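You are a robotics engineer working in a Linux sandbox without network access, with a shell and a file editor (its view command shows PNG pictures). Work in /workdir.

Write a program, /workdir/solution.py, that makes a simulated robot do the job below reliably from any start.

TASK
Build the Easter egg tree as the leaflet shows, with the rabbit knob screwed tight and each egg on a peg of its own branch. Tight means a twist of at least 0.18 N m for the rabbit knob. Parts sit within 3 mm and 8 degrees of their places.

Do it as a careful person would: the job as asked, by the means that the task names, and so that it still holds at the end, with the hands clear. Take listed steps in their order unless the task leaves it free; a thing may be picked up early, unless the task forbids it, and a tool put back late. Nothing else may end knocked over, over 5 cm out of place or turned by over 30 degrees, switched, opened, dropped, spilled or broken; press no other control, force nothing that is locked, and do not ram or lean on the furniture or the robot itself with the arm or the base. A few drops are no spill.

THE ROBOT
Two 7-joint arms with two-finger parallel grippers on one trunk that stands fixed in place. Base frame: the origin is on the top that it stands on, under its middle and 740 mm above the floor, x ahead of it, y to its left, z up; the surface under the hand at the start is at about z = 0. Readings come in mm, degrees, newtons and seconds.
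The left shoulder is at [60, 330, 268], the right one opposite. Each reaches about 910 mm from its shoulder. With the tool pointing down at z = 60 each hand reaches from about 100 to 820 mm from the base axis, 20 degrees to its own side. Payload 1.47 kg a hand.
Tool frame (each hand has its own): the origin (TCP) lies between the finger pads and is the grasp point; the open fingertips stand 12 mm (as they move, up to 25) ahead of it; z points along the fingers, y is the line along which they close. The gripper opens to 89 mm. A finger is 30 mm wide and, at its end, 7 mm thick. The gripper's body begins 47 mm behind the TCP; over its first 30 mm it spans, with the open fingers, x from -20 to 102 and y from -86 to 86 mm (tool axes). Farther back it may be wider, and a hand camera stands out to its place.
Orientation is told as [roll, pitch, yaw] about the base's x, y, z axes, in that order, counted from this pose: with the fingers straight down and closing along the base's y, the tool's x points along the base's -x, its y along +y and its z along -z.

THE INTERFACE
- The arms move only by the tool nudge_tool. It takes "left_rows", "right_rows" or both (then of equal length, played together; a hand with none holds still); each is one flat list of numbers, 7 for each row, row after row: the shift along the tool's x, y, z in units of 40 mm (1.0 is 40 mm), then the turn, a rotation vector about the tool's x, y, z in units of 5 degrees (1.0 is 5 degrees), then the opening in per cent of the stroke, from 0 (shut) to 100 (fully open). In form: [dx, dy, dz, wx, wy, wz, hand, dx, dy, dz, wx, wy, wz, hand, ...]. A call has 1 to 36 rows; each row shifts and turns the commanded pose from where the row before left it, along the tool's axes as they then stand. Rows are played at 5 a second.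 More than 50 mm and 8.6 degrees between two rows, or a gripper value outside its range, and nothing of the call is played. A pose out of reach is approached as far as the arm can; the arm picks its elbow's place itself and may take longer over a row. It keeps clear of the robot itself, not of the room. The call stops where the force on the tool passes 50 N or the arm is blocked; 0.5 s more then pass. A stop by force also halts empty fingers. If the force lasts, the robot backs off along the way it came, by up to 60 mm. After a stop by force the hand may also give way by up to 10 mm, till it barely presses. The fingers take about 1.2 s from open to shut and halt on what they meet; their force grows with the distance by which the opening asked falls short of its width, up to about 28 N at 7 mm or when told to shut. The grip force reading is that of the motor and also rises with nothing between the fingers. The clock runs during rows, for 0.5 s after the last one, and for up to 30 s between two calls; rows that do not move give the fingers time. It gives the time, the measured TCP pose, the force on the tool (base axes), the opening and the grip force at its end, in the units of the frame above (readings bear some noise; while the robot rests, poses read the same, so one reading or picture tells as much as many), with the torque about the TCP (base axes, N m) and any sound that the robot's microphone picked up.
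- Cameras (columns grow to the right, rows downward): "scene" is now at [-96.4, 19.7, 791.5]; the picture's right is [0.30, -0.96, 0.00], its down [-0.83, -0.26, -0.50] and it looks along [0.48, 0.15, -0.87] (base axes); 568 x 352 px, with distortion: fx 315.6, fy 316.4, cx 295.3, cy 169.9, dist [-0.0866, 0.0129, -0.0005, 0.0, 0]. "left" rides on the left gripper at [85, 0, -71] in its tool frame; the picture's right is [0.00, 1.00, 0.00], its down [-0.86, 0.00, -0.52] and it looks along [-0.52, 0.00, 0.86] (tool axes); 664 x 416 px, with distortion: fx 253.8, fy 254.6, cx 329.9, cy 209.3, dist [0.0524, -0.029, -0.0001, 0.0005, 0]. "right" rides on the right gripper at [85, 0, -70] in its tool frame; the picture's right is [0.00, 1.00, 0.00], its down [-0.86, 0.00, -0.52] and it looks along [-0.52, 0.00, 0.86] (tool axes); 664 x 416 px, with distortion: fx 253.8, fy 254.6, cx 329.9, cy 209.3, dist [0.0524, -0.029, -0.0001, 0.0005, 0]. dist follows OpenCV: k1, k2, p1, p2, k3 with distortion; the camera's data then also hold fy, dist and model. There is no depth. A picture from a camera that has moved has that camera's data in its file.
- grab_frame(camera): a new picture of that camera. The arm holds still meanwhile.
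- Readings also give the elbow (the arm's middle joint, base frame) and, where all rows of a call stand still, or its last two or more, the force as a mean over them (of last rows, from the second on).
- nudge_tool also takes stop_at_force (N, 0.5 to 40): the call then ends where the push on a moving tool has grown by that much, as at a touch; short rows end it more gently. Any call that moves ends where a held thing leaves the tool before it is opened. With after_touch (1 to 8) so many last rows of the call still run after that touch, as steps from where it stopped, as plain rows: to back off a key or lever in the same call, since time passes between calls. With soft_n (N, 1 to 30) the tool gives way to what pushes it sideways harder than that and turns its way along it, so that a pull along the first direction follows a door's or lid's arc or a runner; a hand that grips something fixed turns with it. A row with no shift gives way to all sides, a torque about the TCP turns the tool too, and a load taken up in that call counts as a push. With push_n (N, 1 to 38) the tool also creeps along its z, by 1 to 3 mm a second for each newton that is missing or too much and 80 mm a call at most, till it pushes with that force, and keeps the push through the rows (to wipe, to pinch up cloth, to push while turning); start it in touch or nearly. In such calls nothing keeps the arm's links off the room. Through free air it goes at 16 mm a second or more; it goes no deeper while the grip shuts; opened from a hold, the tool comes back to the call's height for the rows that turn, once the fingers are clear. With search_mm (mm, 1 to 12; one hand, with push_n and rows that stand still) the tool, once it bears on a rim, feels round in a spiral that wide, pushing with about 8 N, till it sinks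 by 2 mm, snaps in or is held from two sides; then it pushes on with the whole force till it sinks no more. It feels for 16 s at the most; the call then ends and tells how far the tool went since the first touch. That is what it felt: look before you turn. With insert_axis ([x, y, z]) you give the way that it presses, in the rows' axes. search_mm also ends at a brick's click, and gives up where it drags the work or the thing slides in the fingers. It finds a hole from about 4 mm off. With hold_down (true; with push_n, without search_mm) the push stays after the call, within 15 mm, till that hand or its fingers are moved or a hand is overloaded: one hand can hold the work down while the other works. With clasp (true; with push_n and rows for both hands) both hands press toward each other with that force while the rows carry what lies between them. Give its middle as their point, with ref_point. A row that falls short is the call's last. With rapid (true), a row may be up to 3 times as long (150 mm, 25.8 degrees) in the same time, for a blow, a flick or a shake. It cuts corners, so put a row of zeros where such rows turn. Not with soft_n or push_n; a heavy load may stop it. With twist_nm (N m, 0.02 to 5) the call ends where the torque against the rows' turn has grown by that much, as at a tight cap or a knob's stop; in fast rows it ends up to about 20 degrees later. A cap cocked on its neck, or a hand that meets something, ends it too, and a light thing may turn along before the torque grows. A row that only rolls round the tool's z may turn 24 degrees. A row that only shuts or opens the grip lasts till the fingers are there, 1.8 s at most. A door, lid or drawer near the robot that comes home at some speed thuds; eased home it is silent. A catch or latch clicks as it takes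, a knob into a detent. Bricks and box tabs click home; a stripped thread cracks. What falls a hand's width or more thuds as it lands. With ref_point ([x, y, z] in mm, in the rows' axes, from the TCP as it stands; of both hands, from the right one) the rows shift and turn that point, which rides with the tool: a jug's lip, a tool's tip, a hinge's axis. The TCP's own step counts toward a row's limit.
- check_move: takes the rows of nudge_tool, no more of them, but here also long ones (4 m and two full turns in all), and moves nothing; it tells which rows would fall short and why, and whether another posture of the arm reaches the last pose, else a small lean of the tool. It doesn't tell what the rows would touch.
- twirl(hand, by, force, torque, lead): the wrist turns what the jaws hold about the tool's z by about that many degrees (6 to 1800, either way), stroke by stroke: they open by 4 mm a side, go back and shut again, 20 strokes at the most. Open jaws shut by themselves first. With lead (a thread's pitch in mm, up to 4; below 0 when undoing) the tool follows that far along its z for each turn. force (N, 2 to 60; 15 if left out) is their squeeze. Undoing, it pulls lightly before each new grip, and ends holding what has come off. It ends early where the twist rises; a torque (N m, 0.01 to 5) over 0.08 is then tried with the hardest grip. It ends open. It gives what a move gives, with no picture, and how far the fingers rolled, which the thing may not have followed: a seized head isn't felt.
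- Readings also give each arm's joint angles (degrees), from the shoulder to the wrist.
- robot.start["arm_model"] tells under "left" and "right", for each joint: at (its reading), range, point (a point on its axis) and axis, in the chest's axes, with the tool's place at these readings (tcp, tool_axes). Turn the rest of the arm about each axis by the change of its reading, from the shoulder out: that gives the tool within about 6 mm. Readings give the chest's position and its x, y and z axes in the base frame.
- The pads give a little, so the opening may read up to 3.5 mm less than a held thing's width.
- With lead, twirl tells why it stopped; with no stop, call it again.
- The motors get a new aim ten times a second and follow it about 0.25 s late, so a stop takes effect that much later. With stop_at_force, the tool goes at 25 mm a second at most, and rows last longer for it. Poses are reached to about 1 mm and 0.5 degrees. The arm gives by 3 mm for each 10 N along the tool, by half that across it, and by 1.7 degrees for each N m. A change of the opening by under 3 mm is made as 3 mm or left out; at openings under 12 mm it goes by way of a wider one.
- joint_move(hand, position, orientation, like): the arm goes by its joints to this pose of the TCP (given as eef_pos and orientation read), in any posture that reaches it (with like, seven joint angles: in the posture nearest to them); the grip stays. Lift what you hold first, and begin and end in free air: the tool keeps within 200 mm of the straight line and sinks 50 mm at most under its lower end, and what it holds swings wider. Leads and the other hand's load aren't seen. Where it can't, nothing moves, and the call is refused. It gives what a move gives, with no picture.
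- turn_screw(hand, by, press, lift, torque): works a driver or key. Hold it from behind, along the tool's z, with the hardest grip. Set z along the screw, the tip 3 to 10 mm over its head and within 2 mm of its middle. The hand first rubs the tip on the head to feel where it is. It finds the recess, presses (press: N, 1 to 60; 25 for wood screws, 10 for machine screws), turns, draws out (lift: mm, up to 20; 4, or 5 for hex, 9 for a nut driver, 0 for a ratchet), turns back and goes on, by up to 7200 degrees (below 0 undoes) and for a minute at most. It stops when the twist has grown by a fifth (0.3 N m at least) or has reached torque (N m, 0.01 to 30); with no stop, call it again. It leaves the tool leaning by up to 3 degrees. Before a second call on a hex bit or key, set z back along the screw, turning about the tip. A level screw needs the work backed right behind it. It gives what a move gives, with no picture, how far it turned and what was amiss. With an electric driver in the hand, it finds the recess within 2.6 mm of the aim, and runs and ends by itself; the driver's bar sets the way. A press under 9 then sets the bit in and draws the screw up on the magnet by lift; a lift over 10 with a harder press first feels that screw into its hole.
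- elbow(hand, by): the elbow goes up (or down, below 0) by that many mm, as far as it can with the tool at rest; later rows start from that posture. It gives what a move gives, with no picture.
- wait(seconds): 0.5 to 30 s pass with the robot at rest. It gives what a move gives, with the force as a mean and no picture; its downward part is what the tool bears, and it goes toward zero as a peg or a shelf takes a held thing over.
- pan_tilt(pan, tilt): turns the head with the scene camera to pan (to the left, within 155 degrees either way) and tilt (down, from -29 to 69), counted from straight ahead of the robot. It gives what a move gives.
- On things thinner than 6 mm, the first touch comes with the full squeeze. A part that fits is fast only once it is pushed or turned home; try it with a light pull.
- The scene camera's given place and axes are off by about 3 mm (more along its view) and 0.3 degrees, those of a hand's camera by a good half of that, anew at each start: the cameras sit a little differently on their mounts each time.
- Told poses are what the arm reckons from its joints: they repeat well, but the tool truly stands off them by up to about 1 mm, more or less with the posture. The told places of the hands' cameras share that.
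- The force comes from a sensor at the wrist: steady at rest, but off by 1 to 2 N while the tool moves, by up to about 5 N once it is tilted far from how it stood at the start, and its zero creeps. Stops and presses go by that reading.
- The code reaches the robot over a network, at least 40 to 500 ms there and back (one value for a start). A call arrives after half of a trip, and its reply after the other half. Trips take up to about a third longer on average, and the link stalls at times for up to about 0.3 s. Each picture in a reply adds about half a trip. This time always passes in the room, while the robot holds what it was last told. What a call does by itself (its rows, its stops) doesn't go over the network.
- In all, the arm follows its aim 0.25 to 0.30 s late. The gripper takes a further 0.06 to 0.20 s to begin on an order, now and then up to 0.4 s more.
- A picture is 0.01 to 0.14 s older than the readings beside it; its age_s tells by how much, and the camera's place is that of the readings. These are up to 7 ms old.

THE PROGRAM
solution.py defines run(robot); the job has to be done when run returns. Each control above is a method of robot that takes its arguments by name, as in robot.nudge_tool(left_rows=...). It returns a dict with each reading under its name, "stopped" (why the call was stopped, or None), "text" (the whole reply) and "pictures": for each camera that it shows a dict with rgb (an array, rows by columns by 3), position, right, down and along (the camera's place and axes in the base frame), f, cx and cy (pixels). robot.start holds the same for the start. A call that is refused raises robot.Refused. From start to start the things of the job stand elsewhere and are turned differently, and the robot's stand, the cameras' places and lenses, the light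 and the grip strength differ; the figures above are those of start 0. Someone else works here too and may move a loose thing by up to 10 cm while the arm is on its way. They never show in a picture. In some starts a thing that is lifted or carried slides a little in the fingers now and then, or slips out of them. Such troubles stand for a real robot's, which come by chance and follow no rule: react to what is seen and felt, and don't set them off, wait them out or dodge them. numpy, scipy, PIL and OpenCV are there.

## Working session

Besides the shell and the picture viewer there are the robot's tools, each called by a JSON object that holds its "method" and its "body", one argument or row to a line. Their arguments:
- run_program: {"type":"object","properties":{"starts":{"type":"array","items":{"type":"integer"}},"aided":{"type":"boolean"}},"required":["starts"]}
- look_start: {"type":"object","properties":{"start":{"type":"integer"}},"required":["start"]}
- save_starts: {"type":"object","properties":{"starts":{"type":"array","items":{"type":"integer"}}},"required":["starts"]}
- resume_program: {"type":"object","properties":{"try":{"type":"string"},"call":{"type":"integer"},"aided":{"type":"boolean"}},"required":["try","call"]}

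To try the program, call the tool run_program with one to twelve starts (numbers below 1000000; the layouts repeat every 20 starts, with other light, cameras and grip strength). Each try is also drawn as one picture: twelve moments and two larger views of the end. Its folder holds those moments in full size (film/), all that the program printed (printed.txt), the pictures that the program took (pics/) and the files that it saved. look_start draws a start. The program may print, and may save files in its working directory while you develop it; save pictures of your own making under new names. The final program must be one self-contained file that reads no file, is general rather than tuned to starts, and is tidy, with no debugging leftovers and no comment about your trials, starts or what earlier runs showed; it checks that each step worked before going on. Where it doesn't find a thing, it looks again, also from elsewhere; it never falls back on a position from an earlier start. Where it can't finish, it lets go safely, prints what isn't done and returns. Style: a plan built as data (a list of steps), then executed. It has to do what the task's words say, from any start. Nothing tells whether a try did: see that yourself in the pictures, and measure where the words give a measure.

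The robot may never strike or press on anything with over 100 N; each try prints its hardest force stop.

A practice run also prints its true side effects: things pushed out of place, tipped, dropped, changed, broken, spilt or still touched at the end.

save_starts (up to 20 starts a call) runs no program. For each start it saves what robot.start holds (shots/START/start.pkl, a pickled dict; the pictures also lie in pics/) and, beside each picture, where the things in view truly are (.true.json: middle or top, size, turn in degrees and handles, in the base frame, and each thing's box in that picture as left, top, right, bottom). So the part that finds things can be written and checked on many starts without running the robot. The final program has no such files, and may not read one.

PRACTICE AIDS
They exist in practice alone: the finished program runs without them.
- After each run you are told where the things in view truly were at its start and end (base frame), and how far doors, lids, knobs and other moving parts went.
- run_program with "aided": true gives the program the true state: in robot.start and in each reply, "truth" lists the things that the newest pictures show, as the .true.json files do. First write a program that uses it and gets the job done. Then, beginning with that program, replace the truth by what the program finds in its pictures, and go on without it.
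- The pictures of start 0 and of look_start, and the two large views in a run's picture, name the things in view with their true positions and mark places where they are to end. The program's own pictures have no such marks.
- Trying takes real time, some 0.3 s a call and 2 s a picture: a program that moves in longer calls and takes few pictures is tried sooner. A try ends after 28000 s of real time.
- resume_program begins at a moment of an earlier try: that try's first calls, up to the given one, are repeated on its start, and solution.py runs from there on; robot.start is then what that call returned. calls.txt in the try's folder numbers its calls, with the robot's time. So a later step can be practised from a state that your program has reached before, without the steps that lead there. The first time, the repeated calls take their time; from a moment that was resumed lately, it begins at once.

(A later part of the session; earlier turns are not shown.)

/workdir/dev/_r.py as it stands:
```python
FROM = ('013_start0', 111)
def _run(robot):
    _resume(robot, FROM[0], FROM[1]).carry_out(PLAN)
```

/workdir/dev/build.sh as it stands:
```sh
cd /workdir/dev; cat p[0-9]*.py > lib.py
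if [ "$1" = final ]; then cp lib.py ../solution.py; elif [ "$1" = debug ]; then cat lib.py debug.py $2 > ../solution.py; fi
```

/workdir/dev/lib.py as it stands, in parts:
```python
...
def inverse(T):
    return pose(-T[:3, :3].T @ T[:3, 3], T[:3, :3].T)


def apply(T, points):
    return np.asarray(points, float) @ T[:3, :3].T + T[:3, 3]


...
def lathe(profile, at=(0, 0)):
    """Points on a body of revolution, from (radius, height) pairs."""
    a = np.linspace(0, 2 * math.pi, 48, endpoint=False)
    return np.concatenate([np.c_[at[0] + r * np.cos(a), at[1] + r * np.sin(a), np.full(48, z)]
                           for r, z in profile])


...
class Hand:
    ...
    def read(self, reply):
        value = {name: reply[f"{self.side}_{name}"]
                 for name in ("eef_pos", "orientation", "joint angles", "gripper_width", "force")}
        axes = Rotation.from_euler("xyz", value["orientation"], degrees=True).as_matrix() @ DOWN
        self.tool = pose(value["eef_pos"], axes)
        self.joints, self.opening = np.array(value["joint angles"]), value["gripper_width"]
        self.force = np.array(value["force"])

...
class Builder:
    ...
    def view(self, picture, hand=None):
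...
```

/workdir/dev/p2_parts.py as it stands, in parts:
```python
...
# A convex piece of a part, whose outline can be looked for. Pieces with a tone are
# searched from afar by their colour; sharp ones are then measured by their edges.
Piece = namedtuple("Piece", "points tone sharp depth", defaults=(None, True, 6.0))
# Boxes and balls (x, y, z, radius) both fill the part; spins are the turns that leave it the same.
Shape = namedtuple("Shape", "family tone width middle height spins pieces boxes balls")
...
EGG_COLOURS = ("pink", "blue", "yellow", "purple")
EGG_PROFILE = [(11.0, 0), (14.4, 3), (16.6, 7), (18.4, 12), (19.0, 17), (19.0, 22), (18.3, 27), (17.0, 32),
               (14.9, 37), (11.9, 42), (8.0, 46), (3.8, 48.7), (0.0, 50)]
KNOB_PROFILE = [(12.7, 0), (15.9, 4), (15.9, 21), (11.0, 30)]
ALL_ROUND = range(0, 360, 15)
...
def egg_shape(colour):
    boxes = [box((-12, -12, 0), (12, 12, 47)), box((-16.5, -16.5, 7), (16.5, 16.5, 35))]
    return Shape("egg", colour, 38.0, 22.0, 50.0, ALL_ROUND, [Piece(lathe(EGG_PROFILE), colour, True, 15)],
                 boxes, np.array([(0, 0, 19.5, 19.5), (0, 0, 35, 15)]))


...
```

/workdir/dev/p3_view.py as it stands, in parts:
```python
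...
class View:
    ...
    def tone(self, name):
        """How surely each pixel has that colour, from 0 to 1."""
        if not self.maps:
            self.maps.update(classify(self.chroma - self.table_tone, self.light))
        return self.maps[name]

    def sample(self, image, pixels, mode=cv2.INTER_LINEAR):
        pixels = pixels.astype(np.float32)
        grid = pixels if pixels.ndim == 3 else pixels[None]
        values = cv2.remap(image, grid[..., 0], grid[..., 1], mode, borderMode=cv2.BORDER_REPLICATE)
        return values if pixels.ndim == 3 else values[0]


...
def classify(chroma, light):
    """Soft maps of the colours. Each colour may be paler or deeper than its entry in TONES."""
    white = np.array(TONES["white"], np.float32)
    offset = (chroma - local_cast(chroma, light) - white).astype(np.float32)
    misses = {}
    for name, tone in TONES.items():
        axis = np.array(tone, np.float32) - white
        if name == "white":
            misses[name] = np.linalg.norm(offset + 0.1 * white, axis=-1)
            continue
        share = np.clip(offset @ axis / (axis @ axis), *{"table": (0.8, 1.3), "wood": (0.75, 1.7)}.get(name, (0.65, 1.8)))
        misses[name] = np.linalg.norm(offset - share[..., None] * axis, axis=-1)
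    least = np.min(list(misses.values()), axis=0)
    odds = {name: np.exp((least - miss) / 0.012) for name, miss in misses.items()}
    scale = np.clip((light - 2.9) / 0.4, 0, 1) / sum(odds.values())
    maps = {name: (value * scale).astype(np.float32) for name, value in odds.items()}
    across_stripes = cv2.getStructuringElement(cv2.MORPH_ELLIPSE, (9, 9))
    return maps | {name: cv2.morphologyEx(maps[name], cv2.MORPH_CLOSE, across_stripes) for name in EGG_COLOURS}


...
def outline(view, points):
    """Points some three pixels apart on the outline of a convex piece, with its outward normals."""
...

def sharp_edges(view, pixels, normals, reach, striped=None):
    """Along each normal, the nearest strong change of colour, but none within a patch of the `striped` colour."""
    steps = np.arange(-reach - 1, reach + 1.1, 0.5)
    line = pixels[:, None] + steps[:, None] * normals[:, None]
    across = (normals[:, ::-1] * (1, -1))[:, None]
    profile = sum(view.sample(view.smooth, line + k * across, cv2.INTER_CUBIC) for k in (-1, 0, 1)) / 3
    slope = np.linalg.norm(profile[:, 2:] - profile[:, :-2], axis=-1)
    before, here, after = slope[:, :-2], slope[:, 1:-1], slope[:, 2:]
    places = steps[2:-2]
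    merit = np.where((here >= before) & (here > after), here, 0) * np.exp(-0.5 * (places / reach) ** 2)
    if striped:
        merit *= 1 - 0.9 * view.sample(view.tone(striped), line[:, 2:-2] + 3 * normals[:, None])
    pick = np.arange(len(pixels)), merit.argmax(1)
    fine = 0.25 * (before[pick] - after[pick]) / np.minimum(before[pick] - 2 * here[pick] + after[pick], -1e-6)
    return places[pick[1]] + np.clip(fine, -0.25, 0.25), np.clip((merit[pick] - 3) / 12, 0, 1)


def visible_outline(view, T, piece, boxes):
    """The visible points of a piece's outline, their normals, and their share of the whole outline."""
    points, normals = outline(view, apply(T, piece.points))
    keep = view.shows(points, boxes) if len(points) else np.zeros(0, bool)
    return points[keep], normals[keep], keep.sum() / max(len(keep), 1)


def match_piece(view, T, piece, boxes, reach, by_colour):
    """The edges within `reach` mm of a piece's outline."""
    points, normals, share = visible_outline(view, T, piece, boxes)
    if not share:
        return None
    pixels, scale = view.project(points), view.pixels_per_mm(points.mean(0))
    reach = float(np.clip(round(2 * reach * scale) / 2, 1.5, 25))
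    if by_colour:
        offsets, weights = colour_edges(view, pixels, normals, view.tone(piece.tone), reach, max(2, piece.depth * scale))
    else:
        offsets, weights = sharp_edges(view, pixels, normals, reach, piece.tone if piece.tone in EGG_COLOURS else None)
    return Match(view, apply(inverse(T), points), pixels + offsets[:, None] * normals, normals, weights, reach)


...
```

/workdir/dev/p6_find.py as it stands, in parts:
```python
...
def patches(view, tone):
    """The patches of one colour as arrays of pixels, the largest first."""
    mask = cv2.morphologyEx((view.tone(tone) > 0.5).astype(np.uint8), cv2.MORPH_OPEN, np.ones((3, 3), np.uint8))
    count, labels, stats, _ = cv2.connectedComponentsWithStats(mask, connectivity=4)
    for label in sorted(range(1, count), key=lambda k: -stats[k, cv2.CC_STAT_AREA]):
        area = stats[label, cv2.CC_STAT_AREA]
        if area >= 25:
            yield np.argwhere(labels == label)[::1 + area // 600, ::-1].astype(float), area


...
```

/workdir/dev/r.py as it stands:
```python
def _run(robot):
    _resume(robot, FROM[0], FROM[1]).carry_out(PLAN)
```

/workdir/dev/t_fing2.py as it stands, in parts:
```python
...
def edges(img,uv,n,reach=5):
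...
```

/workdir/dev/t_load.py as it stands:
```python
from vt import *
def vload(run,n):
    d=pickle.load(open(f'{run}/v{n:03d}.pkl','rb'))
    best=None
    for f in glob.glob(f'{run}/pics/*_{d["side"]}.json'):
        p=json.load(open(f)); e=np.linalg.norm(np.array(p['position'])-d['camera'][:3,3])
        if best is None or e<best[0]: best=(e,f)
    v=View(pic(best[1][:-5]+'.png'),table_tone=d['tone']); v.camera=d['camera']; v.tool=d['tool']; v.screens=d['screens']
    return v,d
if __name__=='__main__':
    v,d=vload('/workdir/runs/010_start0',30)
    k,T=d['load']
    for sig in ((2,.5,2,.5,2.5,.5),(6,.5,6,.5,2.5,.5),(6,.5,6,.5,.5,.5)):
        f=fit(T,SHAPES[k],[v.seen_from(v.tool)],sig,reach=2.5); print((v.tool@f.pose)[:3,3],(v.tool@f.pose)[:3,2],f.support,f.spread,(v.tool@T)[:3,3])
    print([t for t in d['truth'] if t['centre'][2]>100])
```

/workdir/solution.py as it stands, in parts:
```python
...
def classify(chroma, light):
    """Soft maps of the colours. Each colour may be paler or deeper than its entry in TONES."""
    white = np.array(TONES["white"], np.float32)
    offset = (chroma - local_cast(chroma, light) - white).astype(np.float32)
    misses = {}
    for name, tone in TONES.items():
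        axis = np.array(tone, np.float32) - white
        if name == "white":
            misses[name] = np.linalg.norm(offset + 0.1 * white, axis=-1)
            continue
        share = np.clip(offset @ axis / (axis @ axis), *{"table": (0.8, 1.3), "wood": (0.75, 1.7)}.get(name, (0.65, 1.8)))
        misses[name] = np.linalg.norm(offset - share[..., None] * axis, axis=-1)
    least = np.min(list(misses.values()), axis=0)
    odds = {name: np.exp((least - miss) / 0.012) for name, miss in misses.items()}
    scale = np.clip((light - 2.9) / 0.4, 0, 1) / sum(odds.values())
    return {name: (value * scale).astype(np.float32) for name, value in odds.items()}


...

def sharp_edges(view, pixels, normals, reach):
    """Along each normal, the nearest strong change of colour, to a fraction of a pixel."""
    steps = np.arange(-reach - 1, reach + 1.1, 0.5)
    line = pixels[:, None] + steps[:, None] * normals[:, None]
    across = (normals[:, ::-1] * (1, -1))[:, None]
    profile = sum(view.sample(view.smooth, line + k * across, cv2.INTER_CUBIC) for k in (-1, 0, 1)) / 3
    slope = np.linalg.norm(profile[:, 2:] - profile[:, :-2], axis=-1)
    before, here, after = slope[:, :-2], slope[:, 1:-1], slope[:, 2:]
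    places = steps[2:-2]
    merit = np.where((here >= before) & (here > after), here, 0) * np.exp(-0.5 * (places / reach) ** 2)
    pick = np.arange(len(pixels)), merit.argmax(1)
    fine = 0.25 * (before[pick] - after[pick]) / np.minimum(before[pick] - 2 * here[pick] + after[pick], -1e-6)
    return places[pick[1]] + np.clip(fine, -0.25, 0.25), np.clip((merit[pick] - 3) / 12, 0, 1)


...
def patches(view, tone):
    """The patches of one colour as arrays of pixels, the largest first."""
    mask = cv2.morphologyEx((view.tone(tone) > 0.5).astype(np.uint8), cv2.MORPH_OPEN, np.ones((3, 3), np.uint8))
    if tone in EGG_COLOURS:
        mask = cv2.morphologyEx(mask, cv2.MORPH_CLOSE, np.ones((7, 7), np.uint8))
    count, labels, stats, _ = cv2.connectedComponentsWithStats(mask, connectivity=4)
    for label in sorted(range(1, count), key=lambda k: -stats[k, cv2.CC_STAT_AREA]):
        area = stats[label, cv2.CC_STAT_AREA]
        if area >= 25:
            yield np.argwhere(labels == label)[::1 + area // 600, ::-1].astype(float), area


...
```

View /workdir/pics/z.png

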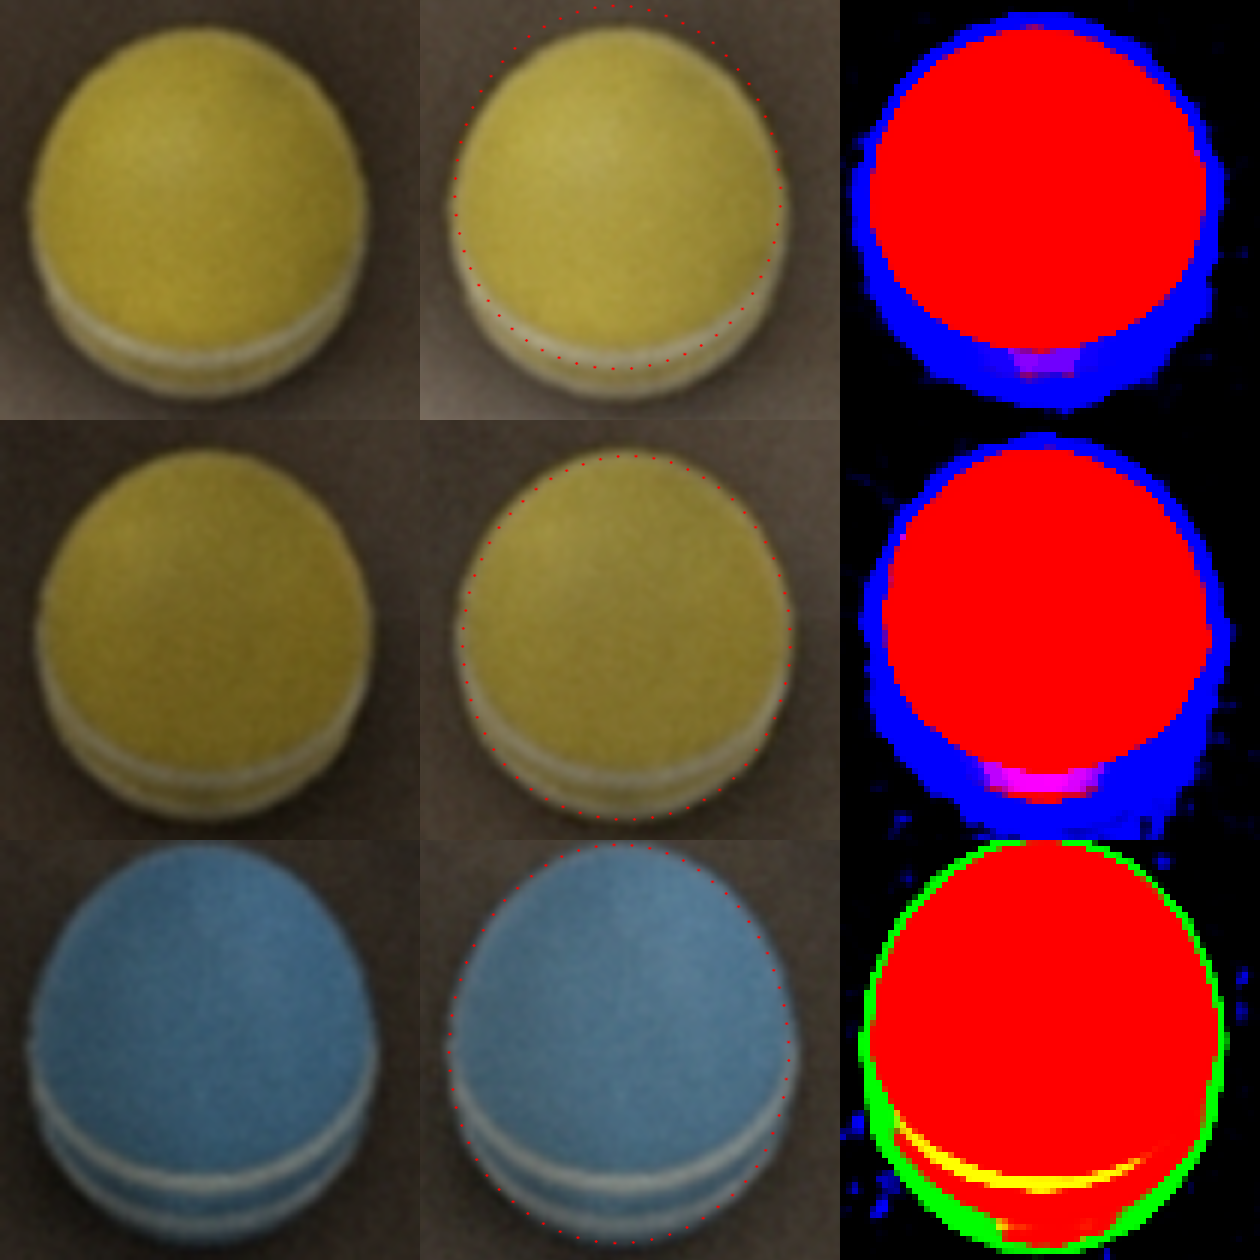

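```bash
cd /workdir/dev; python3 - <<'EOF'
s=open('p3_view.py').read()
s=s.replace('''    maps = {name: (value * scale).astype(np.float32) for name, value in odds.items()}
    across_stripes = cv2.getStructuringElement(cv2.MORPH_ELLIPSE, (9, 9))
    return maps | {name: cv2.morphologyEx(maps[name], cv2.MORPH_CLOSE, across_stripes) for name in EGG_COLOURS}
''','''    return {name: (value * scale).astype(np.float32) for name, value in odds.items()}
''')
s=s.replace('''def sharp_edges(view, pixels, normals, reach, striped=None):
    """Along each normal, the nearest strong change of colour, but none within a patch of the `striped` colour."""
''','''def sharp_edges(view, pixels, normals, reach):
    """Along each normal, the nearest strong change of colour, to a fraction of a pixel."""
''')
s=s.replace('''    if striped:
        merit *= 1 - 0.9 * view.sample(view.tone(striped), line[:, 2:-2] + 3 * normals[:, None])
''','')
s=s.replace(''', reach, piece.tone if piece.tone in EGG_COLOURS else None)''',''', reach)''')
s=s.replace('''    points, normals = outline(view, apply(T, piece.points))
    keep =''','''    points, normals = outline(view, apply(T, piece.points))
    counts = apply(inverse(T), points)[:, 2] > piece.above
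    points, normals = points[counts], normals[counts]
    keep =''')
open('p3_view.py','w').write(s)
s=open('p2_parts.py').read()
s=s.replace('''# searched from afar by their colour; sharp ones are then measured by their edges.
Piece = namedtuple("Piece", "points tone sharp depth", defaults=(None, True, 6.0))''','''# searched from afar by their colour, which reaches `depth` inward from the outline;
# sharp ones are then measured by their edges. The outline counts only `above` a height.
Piece = namedtuple("Piece", "points tone sharp depth above", defaults=(None, True, 6.0, -1.0))''')
s=s.replace('''    return Shape("egg", colour, 38.0, 22.0, 50.0, ALL_ROUND, [Piece(lathe(EGG_PROFILE), colour, True, 15)],
                 boxes, np.array''','''    pieces = [Piece(lathe(EGG_PROFILE), colour, False, 15, EGG_STRIPES_TOP), Piece(lathe(EGG_PROFILE))]
    return Shape("egg", colour, 38.0, 22.0, 50.0, ALL_ROUND, pieces, boxes,
                 np.array''')
s=s.replace('KNOB_PROFILE =','EGG_STRIPES_TOP = 18.0\nKNOB_PROFILE =')
open('p2_parts.py','w').write(s)
s=open('p6_find.py').read()
s=s.replace('''    count, labels, stats''','''    if tone in EGG_COLOURS:
        mask = cv2.morphologyEx(mask, cv2.MORPH_CLOSE, np.ones((7, 7), np.uint8))
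    count, labels, stats''')
open('p6_find.py','w').write(s)
EOF
sh build.sh; python3 t_egg.py 014_start0; cat plan_all.txt
```

```text
148 table pink egg [-2.31  0.17] [-2.28  0.22] [-2.31  0.15] [-2.32  0.17] [-2.28  0.15] 0.74 1.0
154 held pink egg [-0.18 -0.16 -0.14] s=0.76 n=21 err=[-1.27  0.44 -0.27] [-0.89 -0.2  -0.7 ] s=0.71 n=21 err=[-2.03  0.46  0.15]
162 table pink egg [ 0.06 -0.96] [ 0.08 -0.93] [ 0.07 -0.97] [ 0.07 -1.04] [ 0.07 -0.96] 1.0 1.0
168 held pink egg [-0.25  0.03  0.29] s=1.00 n=42 err=[-0.38  0.13  0.14] [-5.46  0.21 -1.31] s=0.79 n=38 err=[-4.14  0.04  1.79]
177 table blue egg [-1.9  -0.49] [-1.9 -0.5] [-1.88 -0.48] [-1.87 -0.48] [-1.89 -0.49] 0.95 1.0
183 held blue egg [ 0.7  -0.12 -0.45] s=0.90 n=42 err=[-0.12 -0.56  0.55] [ 0.71 -0.03 -0.32] s=0.91 n=43 err=[ 0.08 -0.57  0.38]
192 table blue egg [-0.23 -0.4 ] [-0.22 -0.38] [-0.23 -0.4 ] [-0.22 -0.38] [-0.22 -0.38] 0.96 1.0
198 held blue egg [0.7  0.07 0.15] s=0.75 n=40 err=[-1.63  0.23 -0.58] [ 0.68  0.04 -0.27] s=0.74 n=42 err=[-2.12  0.26 -0.16]
206 table yellow egg [-0.33 -0.74] [-0.34 -0.68] [-0.33 -0.71] [-0.34 -0.67] [-0.33 -0.7 ] 1.0 1.0
212 held yellow egg [0.82 0.04 0.08] s=0.30 n=44 err=[-6.37  0.51  0.25] [ 6.18  0.01 -0.14] s=0.72 n=43 err=[-1.69  0.65  0.47]
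220 table yellow egg [ 0.41 -0.01] [ 0.41 -0.  ] [ 0.41 -0.  ] [ 0.42 -0.  ] [ 0.42 -0.01] 0.83 1.0
226 held yellow egg [ 0.12 -0.23 -0.41] s=0.37 n=43 err=[-6.64  0.22  0.73] [ 1.02  0.2  -1.66] s=0.81 n=36 err=[-4.94 -0.23  2.  ]
234 table purple egg [-2.8  0.9] [-2.83  0.89] [-2.57  0.81] [-2.84  0.9 ] [-0.19 -0.14] 0.96 1.0
240 held purple egg [ 0.39 -0.05 -0.24] s=0.77 n=39 err=[-2.13  0.34 -0.51] [-5.22  0.   -1.88] s=0.84 n=38 err=[-5.94  0.32  1.19]
249 table purple egg [-1.2  -1.34] [-1.2  -1.34] [-1.21 -1.35] [-1.22 -1.35] [-1.2  -1.35] 0.96 1.0
255 held purple egg [ 0.05 -0.18 -0.09] s=0.94 n=47 err=[-1.63  0.23  0.39] [ 0.07 -0.23  0.1 ] s=0.94 n=47 err=[-1.4   0.26  0.2 ]
start 0
  SHIFT rabbit knob [225. 111.  16.] -> [208. 102.] r c=8.3 off=12 lean=35 roll=23>4 J3=41 6.2s
start 1
  SHIFT rabbit knob [ 304. -307.   16.] -> [205.  15.] l c=1.3 off=19 lean=90 roll=119>55 J3=0 60.4s
  SHIFT rabbit knob [205.  15.  16.] -> [222.  25.] r c=12.6 off=-20 lean=-65 roll=101>145 J3=0 60.7s
```

```bash
cd /workdir/dev; ls -la; wc -l p*.py; cat plan_all.txt; cat build.sh res.sh; ps aux | grep python
```

```text
total 348
drwxr-xr-x 2 agent agent  4096 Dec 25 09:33 .
drwxr-xr-x 7 agent agent  4096 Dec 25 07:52 ..
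-rw-r--r-- 1 agent agent    97 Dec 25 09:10 _r.py
-rw-r--r-- 1 agent agent  1683 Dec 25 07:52 base.py
-rw-r--r-- 1 agent agent   165 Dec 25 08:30 build.sh
-rw-r--r-- 1 agent agent  6028 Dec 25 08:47 debug.py
-rw-r--r-- 1 agent agent  3335 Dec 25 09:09 det_new.txt
-rw-r--r-- 1 agent agent  3362 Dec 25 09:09 det_old.txt
-rw-r--r-- 1 agent agent   409 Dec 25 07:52 e1.py
-rw-r--r-- 1 agent agent  1511 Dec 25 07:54 e2.py
-rw-r--r-- 1 agent agent  1693 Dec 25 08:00 e3.py
-rw-r--r-- 1 agent agent  1099 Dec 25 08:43 e4.py
-rw-r--r-- 1 agent agent  1161 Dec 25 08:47 e5.py
-rw-r--r-- 1 agent agent 75028 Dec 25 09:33 lib.py
-rw-r--r-- 1 agent agent  1763 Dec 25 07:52 mo.py
-rw-r--r-- 1 agent agent   504 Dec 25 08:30 p0_head.py
-rw-r--r-- 1 agent agent  3417 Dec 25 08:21 p1_geom.py
-rw-r--r-- 1 agent agent  4851 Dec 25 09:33 p2_parts.py
-rw-r--r-- 1 agent agent 12935 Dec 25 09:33 p3_view.py
-rw-r--r-- 1 agent agent  3371 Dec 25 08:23 p4_hand.py
-rw-r--r-- 1 agent agent  7582 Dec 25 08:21 p5_arm.py
-rw-r--r-- 1 agent agent 11113 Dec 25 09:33 p6_find.py
-rw-r--r-- 1 agent agent  5846 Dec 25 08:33 p7_robot.py
-rw-r--r-- 1 agent agent 11110 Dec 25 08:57 p8_plan.py
-rw-r--r-- 1 agent agent 14299 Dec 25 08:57 p9_job.py
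-rw-r--r-- 1 agent agent   315 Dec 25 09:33 plan_all.txt
-rw-r--r-- 1 agent agent    70 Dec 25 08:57 r.py
-rw-r--r-- 1 agent agent    90 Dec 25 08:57 res.sh
-rw-r--r-- 1 agent agent   760 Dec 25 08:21 t_arm.py
-rw-r--r-- 1 agent agent   796 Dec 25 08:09 t_cal.py
-rw-r--r-- 1 agent agent  2088 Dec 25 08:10 t_cal2.py
-rw-r--r-- 1 agent agent  2226 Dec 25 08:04 t_col.py
-rw-r--r-- 1 agent agent  1142 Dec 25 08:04 t_col2.py
-rw-r--r-- 1 agent agent  1471 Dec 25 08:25 t_det.py
-rw-r--r-- 1 agent agent  1431 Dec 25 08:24 t_det2.py
-rw-r--r-- 1 agent agent  2606 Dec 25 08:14 t_dim.py
-rw-r--r-- 1 agent agent  1037 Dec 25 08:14 t_dim2.py
-rw-r--r-- 1 agent agent  1283 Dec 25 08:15 t_dim3.py
-rw-r--r-- 1 agent agent  1344 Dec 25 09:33 t_egg.py
-rw-r--r-- 1 agent agent   754 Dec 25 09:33 t_egg2.py
-rw-r--r-- 1 agent agent  1256 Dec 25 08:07 t_fing.py
-rw-r--r-- 1 agent agent  1811 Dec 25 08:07 t_fing2.py
-rw-r--r-- 1 agent agent  1568 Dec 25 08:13 t_fit.py
-rw-r--r-- 1 agent agent   904 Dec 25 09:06 t_k.py
-rw-r--r-- 1 agent agent   589 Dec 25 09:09 t_k2.py
-rw-r--r-- 1 agent agent  2332 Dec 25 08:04 t_kin.py
-rw-r--r-- 1 agent agent  1048 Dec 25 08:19 t_leaf.py
-rw-r--r-- 1 agent agent   805 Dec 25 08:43 t_load.py
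-rw-r--r-- 1 agent agent   853 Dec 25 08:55 t_load2.py
-rw-r--r-- 1 agent agent   686 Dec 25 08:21 t_map.py
-rw-r--r-- 1 agent agent  2619 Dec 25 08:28 t_plan.py
-rw-r--r-- 1 agent agent   526 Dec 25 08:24 t_pole.py
-rw-r--r-- 1 agent agent   422 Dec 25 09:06 t_show.py
-rw-r--r-- 1 agent agent  1995 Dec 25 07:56 tools.py
-rw-r--r-- 1 agent agent  1210 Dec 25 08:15 vt.py
   16 p0_head.py
  110 p1_geom.py
  101 p2_parts.py
  249 p3_view.py
   60 p4_hand.py
  144 p5_arm.py
  206 p6_find.py
  125 p7_robot.py
  203 p8_plan.py
  327 p9_job.py
 1541 total
start 0
  SHIFT rabbit knob [225. 111.  16.] -> [208. 102.] r c=8.3 off=12 lean=35 roll=23>4 J3=41 6.2s
start 1
  SHIFT rabbit knob [ 304. -307.   16.] -> [205.  15.] l c=1.3 off=19 lean=90 roll=119>55 J3=0 60.4s
  SHIFT rabbit knob [205.  15.  16.] -> [222.  25.] r c=12.6 off=-20 lean=-65 roll=101>145 J3=0 60.7s
cd /workdir/dev; cat p[0-9]*.py > lib.py
if [ "$1" = final ]; then cp lib.py ../solution.py; elif [ "$1" = debug ]; then cat lib.py debug.py $2 > ../solution.py; fi
cd /workdir/dev; (echo "FROM = ('$1', $2)"; cat r.py $3) > _r.py; sh build.sh debug _r.py
agent     3022  0.0  0.0   4320  2576 ?        S    09:34   0:00 grep python
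```

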